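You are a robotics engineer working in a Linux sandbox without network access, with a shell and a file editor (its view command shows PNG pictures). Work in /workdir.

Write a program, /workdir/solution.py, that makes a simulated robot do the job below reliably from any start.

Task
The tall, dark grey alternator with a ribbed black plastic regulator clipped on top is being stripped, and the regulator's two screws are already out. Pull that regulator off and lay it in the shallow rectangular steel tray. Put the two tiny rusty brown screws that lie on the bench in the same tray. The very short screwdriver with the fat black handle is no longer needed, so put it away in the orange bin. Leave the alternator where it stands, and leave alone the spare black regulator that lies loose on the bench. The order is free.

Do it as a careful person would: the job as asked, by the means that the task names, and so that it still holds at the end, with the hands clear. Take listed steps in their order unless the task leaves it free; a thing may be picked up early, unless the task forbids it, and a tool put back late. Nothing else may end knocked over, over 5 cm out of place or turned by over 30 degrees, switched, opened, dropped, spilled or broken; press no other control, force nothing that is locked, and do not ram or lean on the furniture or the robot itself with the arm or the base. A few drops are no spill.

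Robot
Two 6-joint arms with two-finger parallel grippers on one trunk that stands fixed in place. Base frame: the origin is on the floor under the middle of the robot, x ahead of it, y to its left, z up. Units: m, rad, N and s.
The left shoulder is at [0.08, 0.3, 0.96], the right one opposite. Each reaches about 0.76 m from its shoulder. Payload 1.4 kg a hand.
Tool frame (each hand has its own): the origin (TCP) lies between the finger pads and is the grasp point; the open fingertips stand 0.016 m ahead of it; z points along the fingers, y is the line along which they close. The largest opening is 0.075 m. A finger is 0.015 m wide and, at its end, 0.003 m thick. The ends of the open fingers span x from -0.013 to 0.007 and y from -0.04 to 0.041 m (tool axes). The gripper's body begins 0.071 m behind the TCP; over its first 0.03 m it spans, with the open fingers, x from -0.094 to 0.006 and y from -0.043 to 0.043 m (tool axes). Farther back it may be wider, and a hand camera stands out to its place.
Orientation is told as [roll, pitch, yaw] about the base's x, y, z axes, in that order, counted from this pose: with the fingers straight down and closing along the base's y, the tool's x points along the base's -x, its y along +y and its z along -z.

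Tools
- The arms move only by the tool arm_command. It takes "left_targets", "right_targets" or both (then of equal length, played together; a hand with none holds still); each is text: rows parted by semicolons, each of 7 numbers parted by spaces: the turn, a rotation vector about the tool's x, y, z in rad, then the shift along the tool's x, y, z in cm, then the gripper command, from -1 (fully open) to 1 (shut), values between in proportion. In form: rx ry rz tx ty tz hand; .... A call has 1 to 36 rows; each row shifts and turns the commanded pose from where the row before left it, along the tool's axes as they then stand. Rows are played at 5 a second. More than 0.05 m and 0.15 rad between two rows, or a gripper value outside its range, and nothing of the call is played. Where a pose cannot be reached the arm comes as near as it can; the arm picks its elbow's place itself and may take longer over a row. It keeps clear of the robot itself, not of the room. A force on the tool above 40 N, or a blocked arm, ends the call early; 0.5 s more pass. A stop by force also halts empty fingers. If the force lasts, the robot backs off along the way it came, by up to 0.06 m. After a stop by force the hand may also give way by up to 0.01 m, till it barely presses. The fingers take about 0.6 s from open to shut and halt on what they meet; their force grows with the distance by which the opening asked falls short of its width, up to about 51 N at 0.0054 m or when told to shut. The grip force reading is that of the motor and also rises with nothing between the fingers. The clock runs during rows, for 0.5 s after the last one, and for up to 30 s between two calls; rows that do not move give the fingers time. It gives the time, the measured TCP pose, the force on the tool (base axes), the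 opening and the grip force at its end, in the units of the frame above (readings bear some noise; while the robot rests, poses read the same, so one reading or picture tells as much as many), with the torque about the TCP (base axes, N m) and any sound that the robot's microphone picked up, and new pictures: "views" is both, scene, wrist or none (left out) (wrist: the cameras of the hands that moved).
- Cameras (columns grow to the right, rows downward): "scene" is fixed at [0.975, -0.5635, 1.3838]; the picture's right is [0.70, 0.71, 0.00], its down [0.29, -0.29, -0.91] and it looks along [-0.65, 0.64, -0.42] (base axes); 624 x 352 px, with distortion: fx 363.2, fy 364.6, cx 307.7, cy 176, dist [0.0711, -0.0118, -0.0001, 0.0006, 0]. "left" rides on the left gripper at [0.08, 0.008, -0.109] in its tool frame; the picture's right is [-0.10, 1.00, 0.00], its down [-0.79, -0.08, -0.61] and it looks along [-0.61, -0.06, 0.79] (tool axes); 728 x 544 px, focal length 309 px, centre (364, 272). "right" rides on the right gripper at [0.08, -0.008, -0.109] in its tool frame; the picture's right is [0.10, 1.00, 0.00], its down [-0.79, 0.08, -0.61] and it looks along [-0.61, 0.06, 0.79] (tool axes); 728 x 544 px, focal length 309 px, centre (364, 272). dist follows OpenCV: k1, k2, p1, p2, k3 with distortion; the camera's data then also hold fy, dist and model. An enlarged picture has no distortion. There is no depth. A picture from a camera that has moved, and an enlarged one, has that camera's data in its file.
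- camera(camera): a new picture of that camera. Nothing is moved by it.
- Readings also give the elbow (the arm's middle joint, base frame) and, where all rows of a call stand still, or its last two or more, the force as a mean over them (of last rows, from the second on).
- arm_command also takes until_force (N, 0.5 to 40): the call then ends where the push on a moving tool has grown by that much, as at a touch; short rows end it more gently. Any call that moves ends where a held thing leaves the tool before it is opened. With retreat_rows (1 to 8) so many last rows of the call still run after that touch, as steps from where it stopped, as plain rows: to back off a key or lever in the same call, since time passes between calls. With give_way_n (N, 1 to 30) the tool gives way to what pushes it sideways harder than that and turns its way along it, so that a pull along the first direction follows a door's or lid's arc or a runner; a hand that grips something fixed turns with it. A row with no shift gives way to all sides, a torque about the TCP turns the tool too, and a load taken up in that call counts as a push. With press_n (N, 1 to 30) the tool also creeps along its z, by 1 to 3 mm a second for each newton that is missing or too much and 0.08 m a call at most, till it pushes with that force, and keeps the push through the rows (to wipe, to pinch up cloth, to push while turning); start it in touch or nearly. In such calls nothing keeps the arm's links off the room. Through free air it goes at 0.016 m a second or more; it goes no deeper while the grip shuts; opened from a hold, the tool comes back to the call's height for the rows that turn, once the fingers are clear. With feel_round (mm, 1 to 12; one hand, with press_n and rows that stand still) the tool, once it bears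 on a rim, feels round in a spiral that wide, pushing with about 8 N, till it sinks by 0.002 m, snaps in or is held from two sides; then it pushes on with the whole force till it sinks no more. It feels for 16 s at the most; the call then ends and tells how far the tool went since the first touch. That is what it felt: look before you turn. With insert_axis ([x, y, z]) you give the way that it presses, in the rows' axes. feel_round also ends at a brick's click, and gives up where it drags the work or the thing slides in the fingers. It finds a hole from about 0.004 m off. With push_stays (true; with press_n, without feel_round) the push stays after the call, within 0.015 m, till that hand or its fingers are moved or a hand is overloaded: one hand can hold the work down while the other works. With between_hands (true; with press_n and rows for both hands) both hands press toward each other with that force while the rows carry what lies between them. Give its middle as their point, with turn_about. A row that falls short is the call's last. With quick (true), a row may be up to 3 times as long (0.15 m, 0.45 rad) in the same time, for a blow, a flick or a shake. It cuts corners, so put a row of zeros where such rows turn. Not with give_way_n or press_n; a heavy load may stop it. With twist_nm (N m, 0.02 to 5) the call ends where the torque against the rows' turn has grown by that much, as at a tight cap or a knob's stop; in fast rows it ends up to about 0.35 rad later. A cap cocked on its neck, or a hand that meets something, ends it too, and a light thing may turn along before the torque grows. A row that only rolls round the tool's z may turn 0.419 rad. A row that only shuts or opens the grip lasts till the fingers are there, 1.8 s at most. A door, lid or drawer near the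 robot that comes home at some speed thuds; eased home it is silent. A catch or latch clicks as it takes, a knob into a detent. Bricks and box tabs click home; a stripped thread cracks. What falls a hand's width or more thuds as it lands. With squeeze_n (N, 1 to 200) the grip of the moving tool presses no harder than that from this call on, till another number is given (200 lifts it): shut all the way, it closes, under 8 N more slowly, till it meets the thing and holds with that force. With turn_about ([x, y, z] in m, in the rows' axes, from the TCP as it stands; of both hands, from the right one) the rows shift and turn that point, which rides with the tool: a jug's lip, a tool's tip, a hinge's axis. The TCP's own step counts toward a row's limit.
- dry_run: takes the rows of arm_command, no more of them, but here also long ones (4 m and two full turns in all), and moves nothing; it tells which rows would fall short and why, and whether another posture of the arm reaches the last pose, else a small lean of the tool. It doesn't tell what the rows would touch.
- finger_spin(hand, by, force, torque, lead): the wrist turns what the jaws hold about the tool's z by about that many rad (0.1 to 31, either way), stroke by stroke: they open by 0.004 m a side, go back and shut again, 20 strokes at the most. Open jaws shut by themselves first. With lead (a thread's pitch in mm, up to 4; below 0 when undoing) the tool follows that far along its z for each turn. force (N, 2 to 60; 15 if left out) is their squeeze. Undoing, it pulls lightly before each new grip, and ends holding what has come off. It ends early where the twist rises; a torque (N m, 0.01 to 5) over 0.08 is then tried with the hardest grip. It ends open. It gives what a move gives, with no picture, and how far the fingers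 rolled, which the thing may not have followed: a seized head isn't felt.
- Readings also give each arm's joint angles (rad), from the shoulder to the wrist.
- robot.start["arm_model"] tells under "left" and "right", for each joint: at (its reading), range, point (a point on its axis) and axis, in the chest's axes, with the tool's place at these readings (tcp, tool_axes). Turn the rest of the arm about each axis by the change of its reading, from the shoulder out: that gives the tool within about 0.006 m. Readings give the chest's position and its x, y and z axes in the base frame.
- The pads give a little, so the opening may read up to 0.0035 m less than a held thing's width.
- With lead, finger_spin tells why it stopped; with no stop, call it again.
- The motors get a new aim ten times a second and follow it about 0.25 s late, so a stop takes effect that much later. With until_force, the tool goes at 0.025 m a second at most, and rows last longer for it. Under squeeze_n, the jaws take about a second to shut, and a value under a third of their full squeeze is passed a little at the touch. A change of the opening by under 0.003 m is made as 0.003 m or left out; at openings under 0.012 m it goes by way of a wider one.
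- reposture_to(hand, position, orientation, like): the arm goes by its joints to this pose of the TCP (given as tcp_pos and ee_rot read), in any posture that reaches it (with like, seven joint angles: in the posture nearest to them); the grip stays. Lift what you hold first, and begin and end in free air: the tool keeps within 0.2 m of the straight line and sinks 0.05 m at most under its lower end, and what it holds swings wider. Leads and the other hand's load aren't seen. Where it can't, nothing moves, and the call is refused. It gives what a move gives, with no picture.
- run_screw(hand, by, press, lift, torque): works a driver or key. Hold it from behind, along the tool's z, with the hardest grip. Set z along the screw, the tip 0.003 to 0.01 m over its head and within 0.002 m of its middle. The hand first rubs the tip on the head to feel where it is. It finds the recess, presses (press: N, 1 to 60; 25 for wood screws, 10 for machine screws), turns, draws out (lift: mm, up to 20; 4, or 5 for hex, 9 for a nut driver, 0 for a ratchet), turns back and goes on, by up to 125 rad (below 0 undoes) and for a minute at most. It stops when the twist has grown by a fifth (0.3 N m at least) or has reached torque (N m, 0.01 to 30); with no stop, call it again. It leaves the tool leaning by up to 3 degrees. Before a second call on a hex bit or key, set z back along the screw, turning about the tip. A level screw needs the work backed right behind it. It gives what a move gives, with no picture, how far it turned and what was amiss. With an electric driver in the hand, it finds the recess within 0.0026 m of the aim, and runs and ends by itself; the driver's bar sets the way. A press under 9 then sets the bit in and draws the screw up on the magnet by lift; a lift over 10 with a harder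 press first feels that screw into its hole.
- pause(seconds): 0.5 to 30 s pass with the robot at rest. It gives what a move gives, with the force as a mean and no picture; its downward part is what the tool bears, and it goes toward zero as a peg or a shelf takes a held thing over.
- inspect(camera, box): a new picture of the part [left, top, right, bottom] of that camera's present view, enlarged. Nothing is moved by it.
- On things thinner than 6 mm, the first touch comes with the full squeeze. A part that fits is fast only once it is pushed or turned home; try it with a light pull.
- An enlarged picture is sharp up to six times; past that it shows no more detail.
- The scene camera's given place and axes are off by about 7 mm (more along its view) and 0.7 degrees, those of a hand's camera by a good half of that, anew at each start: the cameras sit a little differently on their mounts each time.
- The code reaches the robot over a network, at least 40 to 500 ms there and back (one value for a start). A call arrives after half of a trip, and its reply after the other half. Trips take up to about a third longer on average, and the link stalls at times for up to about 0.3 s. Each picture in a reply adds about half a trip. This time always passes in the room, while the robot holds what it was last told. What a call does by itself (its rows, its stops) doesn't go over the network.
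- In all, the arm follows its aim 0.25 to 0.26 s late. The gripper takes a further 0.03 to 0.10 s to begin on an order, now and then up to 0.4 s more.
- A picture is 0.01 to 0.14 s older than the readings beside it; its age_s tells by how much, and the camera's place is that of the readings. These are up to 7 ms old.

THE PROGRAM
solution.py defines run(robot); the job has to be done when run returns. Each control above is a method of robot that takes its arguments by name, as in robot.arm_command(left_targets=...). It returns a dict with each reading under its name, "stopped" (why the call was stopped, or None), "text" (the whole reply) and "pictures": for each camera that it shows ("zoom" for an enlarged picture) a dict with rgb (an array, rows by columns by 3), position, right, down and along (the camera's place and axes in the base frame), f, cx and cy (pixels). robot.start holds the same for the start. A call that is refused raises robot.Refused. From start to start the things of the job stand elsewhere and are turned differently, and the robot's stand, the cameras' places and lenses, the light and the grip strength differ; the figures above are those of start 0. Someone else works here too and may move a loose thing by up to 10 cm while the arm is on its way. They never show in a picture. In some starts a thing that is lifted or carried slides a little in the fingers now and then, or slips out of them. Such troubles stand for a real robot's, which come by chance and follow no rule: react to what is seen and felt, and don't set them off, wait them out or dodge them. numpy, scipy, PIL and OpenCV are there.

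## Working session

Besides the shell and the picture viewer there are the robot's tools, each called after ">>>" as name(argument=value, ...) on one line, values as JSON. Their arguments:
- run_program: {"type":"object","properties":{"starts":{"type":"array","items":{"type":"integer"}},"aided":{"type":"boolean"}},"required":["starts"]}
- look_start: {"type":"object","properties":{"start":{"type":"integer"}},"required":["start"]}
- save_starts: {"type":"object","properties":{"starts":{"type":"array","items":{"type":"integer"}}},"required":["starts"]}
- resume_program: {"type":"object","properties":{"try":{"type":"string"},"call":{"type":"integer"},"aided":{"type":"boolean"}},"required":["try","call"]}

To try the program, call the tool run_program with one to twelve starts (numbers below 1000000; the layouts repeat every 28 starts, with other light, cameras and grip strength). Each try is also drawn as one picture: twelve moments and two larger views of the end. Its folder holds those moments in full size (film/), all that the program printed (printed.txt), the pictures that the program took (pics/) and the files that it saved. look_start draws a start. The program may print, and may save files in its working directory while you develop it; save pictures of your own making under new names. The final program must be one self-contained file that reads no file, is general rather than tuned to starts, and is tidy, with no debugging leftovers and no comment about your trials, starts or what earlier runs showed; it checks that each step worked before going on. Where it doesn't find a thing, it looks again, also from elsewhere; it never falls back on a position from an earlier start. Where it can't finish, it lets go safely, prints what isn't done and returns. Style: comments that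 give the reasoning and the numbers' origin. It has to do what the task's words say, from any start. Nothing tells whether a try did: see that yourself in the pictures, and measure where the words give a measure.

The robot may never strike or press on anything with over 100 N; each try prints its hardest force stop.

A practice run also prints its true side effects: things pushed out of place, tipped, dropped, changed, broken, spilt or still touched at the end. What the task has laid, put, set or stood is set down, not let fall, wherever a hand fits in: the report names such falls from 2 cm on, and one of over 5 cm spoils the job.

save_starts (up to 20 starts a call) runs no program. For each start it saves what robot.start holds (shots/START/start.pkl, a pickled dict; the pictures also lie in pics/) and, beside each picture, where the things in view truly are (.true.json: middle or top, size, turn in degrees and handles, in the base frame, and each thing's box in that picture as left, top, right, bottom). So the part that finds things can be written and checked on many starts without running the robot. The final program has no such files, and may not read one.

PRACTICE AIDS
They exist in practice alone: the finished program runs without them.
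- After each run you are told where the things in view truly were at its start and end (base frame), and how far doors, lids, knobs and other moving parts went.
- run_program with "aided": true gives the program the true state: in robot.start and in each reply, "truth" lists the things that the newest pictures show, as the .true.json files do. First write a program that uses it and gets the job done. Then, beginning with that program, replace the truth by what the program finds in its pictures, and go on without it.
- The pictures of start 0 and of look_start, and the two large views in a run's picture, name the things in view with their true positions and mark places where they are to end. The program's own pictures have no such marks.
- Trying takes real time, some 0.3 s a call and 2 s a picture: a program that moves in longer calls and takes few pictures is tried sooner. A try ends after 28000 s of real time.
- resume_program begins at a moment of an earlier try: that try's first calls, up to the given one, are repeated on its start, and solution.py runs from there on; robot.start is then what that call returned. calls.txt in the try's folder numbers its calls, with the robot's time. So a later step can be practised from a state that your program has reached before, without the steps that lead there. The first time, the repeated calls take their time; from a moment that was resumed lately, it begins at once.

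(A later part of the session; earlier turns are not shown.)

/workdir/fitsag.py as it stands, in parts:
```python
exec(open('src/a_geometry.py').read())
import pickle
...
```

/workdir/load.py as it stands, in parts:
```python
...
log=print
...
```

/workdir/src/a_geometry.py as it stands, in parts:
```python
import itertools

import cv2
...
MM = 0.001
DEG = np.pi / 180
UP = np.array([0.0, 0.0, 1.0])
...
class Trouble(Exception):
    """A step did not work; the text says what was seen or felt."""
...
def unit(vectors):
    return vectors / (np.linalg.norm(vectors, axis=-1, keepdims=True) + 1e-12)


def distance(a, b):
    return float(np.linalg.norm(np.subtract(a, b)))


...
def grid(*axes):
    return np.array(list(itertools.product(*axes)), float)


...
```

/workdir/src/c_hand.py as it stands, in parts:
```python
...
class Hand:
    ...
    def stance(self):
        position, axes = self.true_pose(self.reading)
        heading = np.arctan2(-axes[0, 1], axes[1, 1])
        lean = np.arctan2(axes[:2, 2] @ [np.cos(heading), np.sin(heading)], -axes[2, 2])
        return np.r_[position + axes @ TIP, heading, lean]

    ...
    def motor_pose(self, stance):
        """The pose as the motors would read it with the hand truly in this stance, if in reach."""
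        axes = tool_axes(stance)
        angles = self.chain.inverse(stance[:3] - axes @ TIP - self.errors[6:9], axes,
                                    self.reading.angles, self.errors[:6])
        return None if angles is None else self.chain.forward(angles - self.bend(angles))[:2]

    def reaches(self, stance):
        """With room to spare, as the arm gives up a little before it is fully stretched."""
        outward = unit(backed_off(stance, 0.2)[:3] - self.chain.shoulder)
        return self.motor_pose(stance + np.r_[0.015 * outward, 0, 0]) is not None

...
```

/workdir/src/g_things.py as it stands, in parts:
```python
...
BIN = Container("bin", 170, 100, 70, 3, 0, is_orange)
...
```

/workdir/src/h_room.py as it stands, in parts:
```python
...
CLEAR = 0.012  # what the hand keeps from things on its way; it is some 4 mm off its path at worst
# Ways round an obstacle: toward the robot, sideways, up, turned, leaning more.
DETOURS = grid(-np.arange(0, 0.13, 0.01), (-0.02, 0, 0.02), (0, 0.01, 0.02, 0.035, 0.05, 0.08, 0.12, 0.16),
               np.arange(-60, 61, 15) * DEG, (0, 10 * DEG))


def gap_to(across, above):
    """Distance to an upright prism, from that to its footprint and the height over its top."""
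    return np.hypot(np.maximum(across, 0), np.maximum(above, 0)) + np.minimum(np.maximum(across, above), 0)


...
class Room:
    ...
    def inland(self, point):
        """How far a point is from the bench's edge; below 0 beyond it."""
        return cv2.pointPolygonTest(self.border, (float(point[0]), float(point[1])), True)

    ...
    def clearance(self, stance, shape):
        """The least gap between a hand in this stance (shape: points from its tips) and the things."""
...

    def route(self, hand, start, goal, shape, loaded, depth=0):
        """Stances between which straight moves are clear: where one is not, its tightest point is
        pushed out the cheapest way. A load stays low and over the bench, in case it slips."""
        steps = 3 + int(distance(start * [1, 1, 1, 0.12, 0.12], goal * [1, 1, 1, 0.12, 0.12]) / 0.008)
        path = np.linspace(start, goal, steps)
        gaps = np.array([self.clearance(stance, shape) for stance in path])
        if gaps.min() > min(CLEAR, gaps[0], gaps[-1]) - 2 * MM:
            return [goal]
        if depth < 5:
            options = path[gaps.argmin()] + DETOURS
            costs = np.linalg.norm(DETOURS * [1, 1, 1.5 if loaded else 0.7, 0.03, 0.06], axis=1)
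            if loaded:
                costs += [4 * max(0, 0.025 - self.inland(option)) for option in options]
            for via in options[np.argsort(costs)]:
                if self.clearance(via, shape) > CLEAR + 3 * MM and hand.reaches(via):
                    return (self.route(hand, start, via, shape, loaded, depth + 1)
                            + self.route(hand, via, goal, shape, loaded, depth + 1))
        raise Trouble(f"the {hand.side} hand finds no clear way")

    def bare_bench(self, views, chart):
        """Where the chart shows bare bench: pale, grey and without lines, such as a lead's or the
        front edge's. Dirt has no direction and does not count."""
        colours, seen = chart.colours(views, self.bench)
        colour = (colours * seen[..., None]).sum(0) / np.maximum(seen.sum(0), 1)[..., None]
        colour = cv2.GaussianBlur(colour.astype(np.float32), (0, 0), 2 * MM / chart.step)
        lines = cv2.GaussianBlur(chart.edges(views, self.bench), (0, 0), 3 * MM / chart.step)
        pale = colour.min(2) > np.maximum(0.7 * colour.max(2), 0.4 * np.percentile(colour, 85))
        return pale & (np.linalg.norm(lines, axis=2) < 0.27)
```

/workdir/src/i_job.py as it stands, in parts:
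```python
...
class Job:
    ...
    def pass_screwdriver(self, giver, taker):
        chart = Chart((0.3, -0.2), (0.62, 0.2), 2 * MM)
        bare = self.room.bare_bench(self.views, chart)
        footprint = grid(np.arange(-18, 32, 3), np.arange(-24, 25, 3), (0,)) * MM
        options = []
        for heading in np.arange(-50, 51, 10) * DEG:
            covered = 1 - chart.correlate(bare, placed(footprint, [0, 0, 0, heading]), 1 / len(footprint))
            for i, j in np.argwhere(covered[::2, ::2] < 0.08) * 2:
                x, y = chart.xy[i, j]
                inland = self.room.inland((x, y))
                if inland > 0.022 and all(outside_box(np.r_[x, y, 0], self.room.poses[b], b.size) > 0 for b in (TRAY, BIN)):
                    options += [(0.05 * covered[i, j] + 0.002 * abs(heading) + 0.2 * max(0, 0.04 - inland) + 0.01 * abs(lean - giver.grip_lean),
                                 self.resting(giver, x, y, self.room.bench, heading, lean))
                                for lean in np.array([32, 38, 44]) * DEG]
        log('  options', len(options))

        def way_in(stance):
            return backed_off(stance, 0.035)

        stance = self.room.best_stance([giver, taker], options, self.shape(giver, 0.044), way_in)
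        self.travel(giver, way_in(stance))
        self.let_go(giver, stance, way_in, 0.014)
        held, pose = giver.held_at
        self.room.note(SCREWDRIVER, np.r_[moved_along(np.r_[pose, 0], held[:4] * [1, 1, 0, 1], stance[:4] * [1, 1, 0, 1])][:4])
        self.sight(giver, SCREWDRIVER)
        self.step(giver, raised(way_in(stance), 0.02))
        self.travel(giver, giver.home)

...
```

```bash
cd /workdir && python3 - <<'E'
s=open('src/h_room.py').read()
a=s.index("    def route(");b=s.index("    def bare_bench(")
s=s[:a]+'''    def route(self, hand, start, goal, shape, loaded):
        """Stances between which straight moves are clear. Where the direct way is not, a stretch
        of it is set off by the cheapest detour. A load stays low and over the bench if it can,
        so that a slip does no harm."""
        needed = min(CLEAR, self.clearance(start, shape), self.clearance(goal, shape)) - 2 * MM

        def between(a, b):
            return np.linspace(a, b, 3 + int(np.linalg.norm((b - a) * [1, 1, 1, 0.1, 0.1]) / 0.008))

        def clear(stances):
            return all(self.clearance(stance, shape) > needed for stance in stances)

        path = between(start, goal)
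        gaps = np.array([self.clearance(stance, shape) for stance in path])
        if gaps.min() > needed:
            return [goal]
        first, last = np.flatnonzero(gaps <= needed)[[0, -1]]
        worst, end = gaps.argmin(), len(path) - 1
        costs = np.linalg.norm(DETOURS * [1, 1, 1.5 if loaded else 0.7, 0.03, 0.1], axis=1)
        if loaded:
            costs += [2 * max(0, 0.02 - self.inland(stance)) for stance in path[worst] + DETOURS]
        for detour in DETOURS[np.argsort(costs)]:
            if not clear(path[[worst]] + detour):
                continue
            begins = (i for i in (worst, (first + worst) // 2, first, 0) if hand.reaches(path[i] + detour)
                      and clear(path[i:worst] + detour) and clear(between(path[i] + detour, start)))
            ends = (i for i in (worst, (worst + last) // 2, last, end) if hand.reaches(path[i] + detour)
                    and clear(path[worst:i] + detour) and clear(between(path[i] + detour, goal)))
            i = next(begins, None)
            j = None if i is None else next(ends, None)
            if j is not None:
                return [path[k] + detour for k in sorted({i, j})] + [goal]
        raise Trouble(f"the {hand.side} hand finds no clear way")

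'''+s[b:]
s=s.replace('''DETOURS = grid(-np.arange(0, 0.13, 0.01), (-0.02, 0, 0.02), (0, 0.01, 0.02, 0.035, 0.05, 0.08, 0.12, 0.16),
               np.arange(-60, 61, 15) * DEG, (0, 10 * DEG))''','''DETOURS = grid(np.array([0, 8, 16, 24, 32, 40, 50, 65, 80, 120]) * -MM, (-0.02, 0, 0.02),
               np.array([0, 10, 20, 35, 50, 70, 90, 120, 160]) * MM,
               np.arange(-60, 61, 15) * DEG, (0, 10 * DEG))''')
open('src/h_room.py','w').write(s)
E
for s in 6 4; do python3 dry.py $s 2>&1 | cut -c1-62 | grep -v 'find\|final\|grip' > v/d$s.txt & done; wait; paste v/d6.txt v/d4.txt | expand -t 66
```

```text
== screws                                                         == screws
  screws 14 0.87 [505. -83.] | 0.57 [ 508. -113.] | 0.28 [331.      screws 14 0.90 [ 402. -116.] | 0.70 [ 400. -182.] | 0.39 [ 5
  stance right [ 509.8 -112.6  877.2   12.7   15. ] room 5.2        stance right [ 402.4 -181.2  882.1   19.1   20. ] room 12.0
   step right [ 502.3 -114.3  906.2   12.7   15. ] [0. 0. 0.]        step right [ 392.7 -184.5  910.3   19.1   20. ] [0. 0. 0.] 
   step right [ 507.8 -113.   884.9   12.7   15. ] [0. 0. 0.]        step right [ 399.8 -182.1  889.7   19.1   20. ] [0. 0. 0.] 
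   step right [ 509.8 -112.6  889.2   12.7   15. ] [0. 0. 0.]        step right [ 402.4 -181.2  894.1   19.1   20. ] [0. 0. 0.] 
  stance right [ 568.7 -144.8  881.6   -9.2   25. ] room 10.4       stance right [ 462.  -189.8  885.1   -9.2   20. ] room 9.4
   step right [ 521.5 -123.3  908.3    5.4   18.3] [0. 0. 0.]        step right [ 427.2 -184.8  915.     7.3   20. ] [0. 0. 0.] 
   step right [ 568.7 -144.8  916.6   -9.2   25. ] [0. 0. 0.]        step right [ 462.  -189.8  920.1   -9.2   20. ] [0. 0. 0.] 
   step right [ 568.7 -144.8  889.6   -9.2   25. ] [0. 0. 0.]        step right [ 462.  -189.8  893.1   -9.2   20. ] [0. 0. 0.] 
   step right [ 568.7 -144.8  916.6   -9.2   25. ] [0. 0. 0.]        step right [ 462.  -189.8  920.1   -9.2   20. ] [0. 0. 0.] 
  stance right [507.5 -82.7 877.2   6.   20. ] room 12.0            stance right [ 404.5 -115.6  882.1    8.3   20. ] room 12.0
   step right [497.3 -83.8 905.4   6.   20. ] [0. 0. 0.] 24.0        step right [ 394.4 -117.1  910.3    8.3   20. ] [0. 0. 0.] 
   step right [504.8 -83.  884.7   6.   20. ] [0. 0. 0.] 24.0        step right [ 401.8 -116.   889.7    8.3   20. ] [0. 0. 0.] 
   step right [507.5 -82.7 889.2   6.   20. ] [0. 0. 0.] 9.0 [       step right [ 404.5 -115.6  894.1    8.3   20. ] [0. 0. 0.] 
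  stance right [ 563.3 -108.8  880.9   10.8   25. ] room 9.4        stance right [ 461.5 -153.8  885.1   10.8   20. ] room 9.4
   step right [524.3 -90.6 907.2   7.4  21.5] [0. 0. 0.] 9.0 [       step right [ 425.2 -129.5  913.6    9.2   20. ] [0. 0. 0.] 
   step right [529.8 -93.2 909.9   7.9  22. ] [0. 0. 0.] 9.0 [       step right [ 430.4 -133.   916.     9.4   20. ] [0. 0. 0.] 
   step right [ 563.3 -108.8  915.9   10.8   25. ] [0. 0. 0.]        step right [ 461.5 -153.8  920.1   10.8   20. ] [0. 0. 0.] 
   step right [ 563.3 -108.8  888.9   10.8   25. ] [0. 0. 0.]        step right [ 461.5 -153.8  893.1   10.8   20. ] [0. 0. 0.] 
   step right [ 563.3 -108.8  915.9   10.8   25. ] [0. 0. 0.]        step right [ 461.5 -153.8  920.1   10.8   20. ] [0. 0. 0.] 
5.8493547439575195                                                4.295289039611816
== screwdriver                                                    == screwdriver
   step right [ 350. -300. 1070.    0.   22.] [0. 0. 0.] 21.0        step right [ 350. -300. 1070.    0.   22.] [0. 0. 0.] 21.0 
  stance left [632.7 238.  883.2   0.   32. ] room 12.0             stance left [531.8 187.2 888.1  -1.1  28. ] room 12.0
   step left [611.6 238.  917.1   0.   32. ] [0. 0. 0.] 44.0 [       step left [513.  187.5 923.5  -1.1  28. ] [0. 0. 0.] 44.0 [
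   step left [628.5 238.  890.    0.   32. ] [0. 0. 0.] 44.0 [       step left [528.  187.2 895.2  -1.1  28. ] [0. 0. 0.] 44.0 [
   step left [611.6 238.  917.1   0.   32. ] [0. 0. 0.] 26.0 [       step left [513.  187.5 923.5  -1.1  28. ] [0. 0. 0.] 26.0 [
  options 8892                                                      options 21540
  stance left [516.  -48.  886.9   0.   38. ] room 12.0             stance left [472.  124.  897.6   0.   44. ] room 12.0
   step left [523.9 122.2 925.9  15.   34.9] [0. 0. 0.] 26.0 [       step left [447.7 124.  922.7   0.   44. ] [0. 0. 0.] 26.0 [
   step left [468.3 -13.7 924.7  15.   37.7] [0. 0. 0.] 26.0 [       step left [466.4 124.  903.3   0.   44. ] [0. 0. 0.] 26.0 [
   step left [494.5 -48.  914.5   0.   38. ] [0. 0. 0.] 26.0 [       step left [447.7 124.  922.7   0.   44. ] [0. 0. 0.] 40.0 [
   step left [511.1 -48.  893.2   0.   38. ] [0. 0. 0.] 26.0 [       step left [447.7 124.  942.7   0.   44. ] [0. 0. 0.] 40.0 [
   step left [494.5 -48.  914.5   0.   38. ] [0. 0. 0.] 40.0 [       step left [ 350.  300. 1070.    0.   22.] [0. 0. 0.] 40.0 [
   step left [494.5 -48.  934.5   0.   38. ] [0. 0. 0.] 40.0 [      stance right [475.5 124.  888.1   0.   44. ] room 12.0
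   step left [ 350.  300. 1070.    0.   22.] [0. 0. 0.] 40.0 [       step right [447.7 124.  916.9   0.   44. ] [0. 0. 0.] 44.0 
  stance right [516.8 -48.  883.2   0.   36. ] room 12.0             step right [469.9 124.  893.9   0.   44. ] [0. 0. 0.] 44.0 
   step right [493.3 -48.  915.6   0.   36. ] [0. 0. 0.] 44.0        step right [447.7 124.  916.9   0.   44. ] [0. 0. 0.] 26.0 
   step right [512.1 -48.  889.7   0.   36. ] [0. 0. 0.] 44.0       stance right [ 468.8 -298.2  901.4    0.5   14. ] room 8.2
   step right [493.3 -48.  915.6   0.   36. ] [0. 0. 0.] 26.0        step right [409.2  73.3 941.9  60.   51.8] [0. 0. 0.] 26.0 
  stance right [ 569.8 -250.1  890.3    0.2   26. ] room 4.1         step right [ 420.7 -157.   979.2   60.3   35.5] [0. 0. 0.] 
   step right [ 546.8 -189.5  966.7   15.2   29. ] [0. 0. 0.]        step right [ 468.8 -298.2  985.4    0.5   14. ] [0. 0. 0.] 
   step right [ 569.8 -250.1  974.3    0.2   26. ] [0. 0. 0.]        step right [ 468.8 -298.2  909.4    0.5   14. ] [0. 0. 0.] 
   step right [ 569.8 -250.1  898.3    0.2   26. ] [0. 0. 0.]        step right [ 468.8 -298.2  985.4    0.5   14. ] [0. 0. 0.] 
   step right [ 569.8 -250.1  974.3    0.2   26. ] [0. 0. 0.]     17.195283889770508
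24.376176595687866                                                == regulator
== regulator                                                        stance right [ 491.3  -12.7 1012.1   12.8   38. ] room 12.0
  stance right [ 593.4   33.4 1006.2   10.    60. ] room 12.0        step right [ 484.9  -93.2 1039.7   24.3   31.2] [0. 0. 0.] 
   step right [ 587.3  -39.3 1044.1    7.5   51.3] [0. 0. 0.]        step right [ 491.3  -12.7 1047.1   12.8   38. ] [0. 0. 0.] 
   step right [ 593.4   33.4 1041.2   10.    60. ] [0. 0. 0.]        step right [ 491.3  -12.7 1020.1   12.8   38. ] [0. 0. 0.] 
   step right [ 593.4   33.4 1014.2   10.    60. ] [0. 0. 0.]        step right [ 491.3  -12.7 1016.1   12.8   38. ] [0. 0. 0.] 
   step right [ 593.4   33.4 1010.2   10.    60. ] [0. 0. 0.]        step right [ 491.3  -12.7 1020.1   12.8   38. ] [0. 0. 0.] 
   step right [ 593.4   33.4 1014.2   10.    60. ] [0. 0. 0.]        step right [ 491.3  -12.7 1024.1   12.8   38. ] [0. 0. 0.] 
   step right [ 593.4   33.4 1018.2   10.    60. ] [0. 0. 0.]        step right [ 491.3  -12.7 1028.1   12.8   38. ] [0. 0. 0.] 
   step right [ 593.4   33.4 1022.2   10.    60. ] [0. 0. 0.]        step right [ 491.3  -12.7 1032.1   12.8   38. ] [0. 0. 0.] 
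   step right [ 593.4   33.4 1026.2   10.    60. ] [0. 0. 0.]        step right [ 491.3  -12.7 1036.1   12.8   38. ] [0. 0. 0.] 
   step right [ 593.4   33.4 1030.2   10.    60. ] [0. 0. 0.]        step right [ 491.3  -12.7 1040.1   12.8   38. ] [0. 0. 0.] 
   step right [ 593.4   33.4 1034.2   10.    60. ] [0. 0. 0.]        step right [ 491.3  -12.7 1044.1   12.8   38. ] [0. 0. 0.] 
   step right [ 593.4   33.4 1038.2   10.    60. ] [0. 0. 0.]        step right [ 491.3  -12.7 1047.1   12.8   38. ] [0. 0. 0.] 
   step right [ 593.4   33.4 1041.2   10.    60. ] [0. 0. 0.]       stance right [ 516.7 -171.1  889.1    0.8   38. ] room 10.1
  stance right [ 613.5 -126.2  901.     0.8   40. ] room 12.0        step right [ 457.   -67.9 1054.8  -19.9   48. ] [0. 0. 0.] 
   step right [ 566.   -23.4 1051.9    7.9   65.4] [0. 0. 0.]        step right [ 461.7  -97.3 1032.   -22.1   48. ] [0. 0. 0.] 
   step right [ 571.4  -66.4 1023.6    5.4   60. ] [0. 0. 0.]        step right [ 516.7 -171.1  924.1    0.8   38. ] [0. 0. 0.] 
   step right [ 613.5 -126.2  936.     0.8   40. ] [0. 0. 0.]        step right [ 516.7 -171.1  897.1    0.8   38. ] [0. 0. 0.] 
   step right [ 613.5 -126.2  909.     0.8   40. ] [0. 0. 0.]        step right [ 516.7 -171.1  924.1    0.8   38. ] [0. 0. 0.] 
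   step right [ 613.5 -126.2  936.     0.8   40. ] [0. 0. 0.]     2.234720468521118
4.048149824142456                                                 
```

```bash
cd /workdir && python3 - <<'E'
s=open('src/h_room.py').read()
a=s.index("    def route(");b=s.index("    def bare_bench(")
s=s[:a]+'''    def route(self, hand, start, goal, shape, loaded):
        """Stances between which straight moves are clear, by an A* search on a lattice along the
        direct way. A load stays low and over the bench if it can, so that a slip does no harm."""
        needed = min(CLEAR, self.clearance(start, shape), self.clearance(goal, shape)) - 2 * MM

        def count(a, b, spacing):  # a turn counts by how far it swings the hand's body
            return 1 + int(np.linalg.norm((b - a) * [1, 1, 1, 0.06, 0.1]) / spacing)

        def straight(a, b):
            path = np.linspace(a, b, 1 + count(a, b, 0.006))[1:-1]
            return all(self.clearance(stance, shape) > needed for stance in path)

        if straight(start, goal):
            return [goal]
        origin, end = (0, 0, 0, 0), (count(start, goal, 0.01), 0, 0, 0)
        across = unit(np.cross(UP, goal[:3] - start[:3] + 1e-6))
        steps = np.array([(goal - start) / end[0], [*0.01 * across, 0, 0], [0, 0, 0.01, 0, 0],
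                          [0, 0, 0, 15 * DEG, 0]])
        queue, parents = [(0, 0, origin, None)], {}
        while end not in parents:
            if not queue or len(parents) > 15000:
                raise Trouble(f"the {hand.side} hand finds no clear way")
            _, cost, node, parent = heapq.heappop(queue)
            if node in parents:
                continue
            parents[node], stance = parent, start + node @ steps
            if node != origin and (stance[2] < min(start[2], goal[2]) - MM
                                   or self.clearance(stance, shape) < needed or not hand.motor_pose(stance)):
                continue
            risk = max(0, stance[2] - max(start[2], goal[2])) + max(0, 0.02 - self.inland(stance))
            cost += 1 + loaded * risk / 0.01
            for move in np.r_[np.eye(4, dtype=int), -np.eye(4, dtype=int)]:
                new = node + move
                if 0 <= new[0] <= end[0]:  # the estimate is doubled, for speed
                    heapq.heappush(queue, (cost + 2 * np.abs(new - end).sum(), cost, tuple(new), node))
        nodes = [end]
        while nodes[0] != origin:
            nodes.insert(0, parents[nodes[0]])
        stances, corners = start + nodes @ steps, [0]
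        while corners[-1] < len(nodes) - 1:
            corners.append(next(i for i in range(len(nodes) - 1, corners[-1], -1)
                                if i == corners[-1] + 1 or straight(stances[corners[-1]], stances[i])))
        log('  route', len(parents), len(corners) - 1)
        return list(stances[corners[1:]])

'''+s[b:]
a=s.index("# Ways round an obstacle");b=s.index("\n\ndef gap_to")
s=s[:a]+s[b:]
open('src/h_room.py','w').write(s)
s=open('src/a_geometry.py').read()
s=s.replace("import itertools\n","import heapq\nimport itertools\n")
open('src/a_geometry.py','w').write(s)
s=open('src/i_job.py').read()
s=s.replace("+ 0.01 * abs(lean - giver.grip_lean),","+ 0.01 * abs(lean - giver.grip_lean) + 0.05 * distance((x, y), self.room.poses[BIN][:2]),")
open('src/i_job.py','w').write(s)
E
for s in 6 4; do python3 dry.py $s 2>&1 | cut -c1-58 | grep -v 'find\|final\|grip' > v/d$s.txt & done; wait; paste v/d6.txt v/d4.txt | expand -t 62 | sed -n '24,56p;68,90p'
```

```text
== screwdriver                                                == screwdriver
   step right [ 350. -300. 1070.    0.   22.] [0. 0. 0.] 2       step right [ 350. -300. 1070.    0.   22.] [0. 0. 0.] 2
  stance left [632.7 238.  883.2   0.   32. ] room 12.0         stance left [531.8 187.2 888.1  -1.1  28. ] room 12.0
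   step left [611.6 238.  917.1   0.   32. ] [0. 0. 0.] 44       step left [513.  187.5 923.5  -1.1  28. ] [0. 0. 0.] 44
   step left [628.5 238.  890.    0.   32. ] [0. 0. 0.] 44       step left [528.  187.2 895.2  -1.1  28. ] [0. 0. 0.] 44
   step left [611.6 238.  917.1   0.   32. ] [0. 0. 0.] 26       step left [513.  187.5 923.5  -1.1  28. ] [0. 0. 0.] 26
  options 8892                                                  options 21540
  stance left [516.  -48.  886.9   0.   38. ] room 12.0         stance left [416.  -92.  894.1   0.   38. ] room 11.9
  route 3237 3                                                  route 3907 4
   step left [504.8 109.3 915.8 -45.   35.1] [0. 0. 0.] 26       step left [409.6  71.8 922.6 -30.6  32.8] [0. 0. 0.] 26
   step left [485.6   9.5 914.9 -45.   37. ] [0. 0. 0.] 26       step left [394.3  35.7 922.4 -45.4  34.1] [0. 0. 0.] 26
   step left [494.5 -48.  914.5   0.   38. ] [0. 0. 0.] 26       step left [391.3 -48.1 921.9 -45.1  36.7] [0. 0. 0.] 26
   step left [511.1 -48.  893.2   0.   38. ] [0. 0. 0.] 26       step left [394.5 -92.  921.7   0.   38. ] [0. 0. 0.] 26
   step left [494.5 -48.  914.5   0.   38. ] [0. 0. 0.] 40       step left [411.1 -92.  900.4   0.   38. ] [0. 0. 0.] 26
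   step left [494.5 -48.  934.5   0.   38. ] [0. 0. 0.] 40       step left [394.5 -92.  921.7   0.   38. ] [0. 0. 0.] 40
   step left [ 350.  300. 1070.    0.   22.] [0. 0. 0.] 40       step left [394.5 -92.  941.7   0.   38. ] [0. 0. 0.] 40
  stance right [516.8 -48.  883.2   0.   36. ] room 12.0         step left [ 350.  300. 1070.    0.   22.] [0. 0. 0.] 40
   step right [493.3 -48.  915.6   0.   36. ] [0. 0. 0.] 4      stance right [410.7 -92.  888.1   0.   32. ] room 12.0
   step right [512.1 -48.  889.7   0.   36. ] [0. 0. 0.] 4       step right [389.5 -92.  922.1   0.   32. ] [0. 0. 0.] 4
   step right [493.3 -48.  915.6   0.   36. ] [0. 0. 0.] 2       step right [406.5 -92.  894.9   0.   32. ] [0. 0. 0.] 4
  stance right [ 569.8 -250.1  890.3    0.2   26. ] room 4       step right [389.5 -92.  922.1   0.   32. ] [0. 0. 0.] 2
  route 37 3                                                    stance right [ 468.8 -298.2  901.3    0.5   12. ] room 8
   step right [ 543.2 -179.8  963.9    0.2   29.5] [0. 0.       route 39 3
   step right [ 546.5 -188.6  966.4    0.2   29. ] [0. 0.        step right [ 442.4 -229.4  974.2    0.3   18.7] [0. 0. 
   step right [ 569.8 -250.1  974.3    0.2   26. ] [0. 0.        step right [ 458.9 -272.4  987.4    0.4   14.5] [0. 0. 
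   step right [ 569.8 -250.1  898.3    0.2   26. ] [0. 0.        step right [ 468.8 -298.2  985.3    0.5   12. ] [0. 0. 
   step right [ 569.8 -250.1  974.3    0.2   26. ] [0. 0.        step right [ 468.8 -298.2  909.3    0.5   12. ] [0. 0. 
18.487157583236694                                               step right [ 468.8 -298.2  985.3    0.5   12. ] [0. 0. 
== regulator                                                  31.07816791534424
  stance right [ 593.4   33.4 1006.2   10.    60. ] room 1    == regulator
  route 108 2                                                   stance right [ 491.3  -12.7 1012.1   12.8   38. ] room 1
   step right [ 588.7  -23.3 1047.8    8.1   53.2] [0. 0.       route 77 2
   step right [ 593.4   33.4 1041.2   10.    60. ] [0. 0.        step right [ 486.   -79.3 1042.7   24.9   31.9] [0. 0. 
  route 696 3                                                   stance right [ 516.7 -171.1  889.1    0.8   38. ] room 1
   step right [ 603.4  -46.4 1048.6    5.4   50. ] [0. 0.       route 574 3
   step right [ 606.5  -70.3 1032.8    4.    47. ] [0. 0.        step right [ 505.8 -103.2 1046.8    5.9   38. ] [0. 0. 
   step right [ 613.5 -126.2  936.     0.8   40. ] [0. 0.        step right [ 508.3 -118.3 1035.1    4.8   38. ] [0. 0. 
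   step right [ 613.5 -126.2  909.     0.8   40. ] [0. 0.        step right [ 516.7 -171.1  924.1    0.8   38. ] [0. 0. 
   step right [ 613.5 -126.2  936.     0.8   40. ] [0. 0.        step right [ 516.7 -171.1  897.1    0.8   38. ] [0. 0. 
2.1774940490722656                                               step right [ 516.7 -171.1  924.1    0.8   38. ] [0. 0. 
                                                              1.5335705280303955
```

```bash
cd /workdir && ls && wc -l src/*.py && cat build.sh dev.py load.py
```

```text
ba.py
ba0.pkl
ba1.pkl
ba2.py
ba3.py
build.sh
dev.py
dry.py
e1.py
e2.py
explore_lib.py
fing.py
fing2.py
fitsag.py
kin.py
load.py
m1.py
m2.py
m3.py
m4.py
m5.py
m6.py
m7.py
m8.py
mont.py
mt.py
pics
reach.py
runs
shots
solution.py
src
start0
t1.py
t2.py
t3.py
tab.py
tcal.py
v
  143 src/a_geometry.py
   82 src/b_views.py
  185 src/c_hand.py
   98 src/d_calibration.py
   23 src/e_survey.py
   58 src/f_charts.py
  206 src/g_things.py
  117 src/h_room.py
  294 src/i_job.py
 1206 total
#!/bin/sh
# dev build: src + dev helpers + extra files
cat src/*.py dev.py "$@" > solution.py
import pickle
np.set_printoptions(linewidth=170,suppress=True,precision=1)
LOGF=[]
def log(*a):
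    if not LOGF: LOGF.append(open('log.txt','w'))
    print(*a,file=LOGF[0],flush=True)
def pack(v): return dict(rgb=v.rgb,axes=v.axes,place=v.place,f=v.focal,cx=v.centre[0]+.5,cy=v.centre[1]+.5,clear=v.clear.astype(np.uint8))
def unpack(d):
    v=View(d,d['axes'],d['place']);v.clear=d['clear'].astype(np.float32);return v
import glob,pickle,time,sys,json
for f in sorted(glob.glob('/workdir/src/*.py'))+['/workdir/dev.py']: exec(compile(open(f).read(),f,'exec'))
log=print
class Fake: pass
def fake(s=0):
    rb=Fake();rb.start=pickle.load(open(f'/workdir/shots/{s}/start.pkl','rb'));return rb
def ortho(v,pose,xs,ys,z,res,gamma=0.6):
    X,Y=np.meshgrid(np.arange(xs[1],xs[0],-res),np.arange(ys[1],ys[0],-res),indexing='ij')
    P=placed(np.stack([X,Y,0*X+z],-1).reshape(-1,3)*MM,pose).reshape(X.shape+(3,))
    im=(255*(sample(v.rgb,v.pixels(P))/255)**gamma).astype(np.uint8)[...,::-1].copy()
    st=10 if res<0.5 else 50
    for x in range(-900,900,st):
        r=int((xs[1]-x)/res);c=int((ys[1]-x)/res)
        for y in range(-900,900,st): cv2.circle(im,(int((ys[1]-y)/res),r),1,(0,255,255),-1)
        cv2.putText(im,str(x),(0,r),0,.35,(0,255,255));cv2.putText(im,str(x),(c,10),0,.35,(0,255,255))
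    return im
def draw(v,lines,pose,im=None,col=(0,255,0),gamma=.6,flip=True):
    if im is None: im=(255*(v.rgb/255)**gamma).astype(np.uint8)[...,::-1].copy()
    for l in lines:
        px=v.pixels(placed(np.array(l),pose))
        cv2.polylines(im,[np.round(np.clip(px,-2000,2000)*8).astype(np.int32)],False,col,1,cv2.LINE_AA,3)
    return im[::-1,::-1].copy() if flip else im
def mont(ims,cols,out,sc=1):
    H=max(i.shape[0] for i in ims);W=max(i.shape[1] for i in ims)
    ims=[np.pad(i,((0,H-i.shape[0]),(0,W-i.shape[1]),(0,0))) for i in ims]
    while len(ims)%cols: ims.append(ims[0]*0)
    m=np.vstack([np.hstack(ims[i:i+cols]) for i in range(0,len(ims),cols)])
    cv2.imwrite(out,m if sc==1 else cv2.resize(m,None,fx=sc,fy=sc,interpolation=cv2.INTER_AREA))
```

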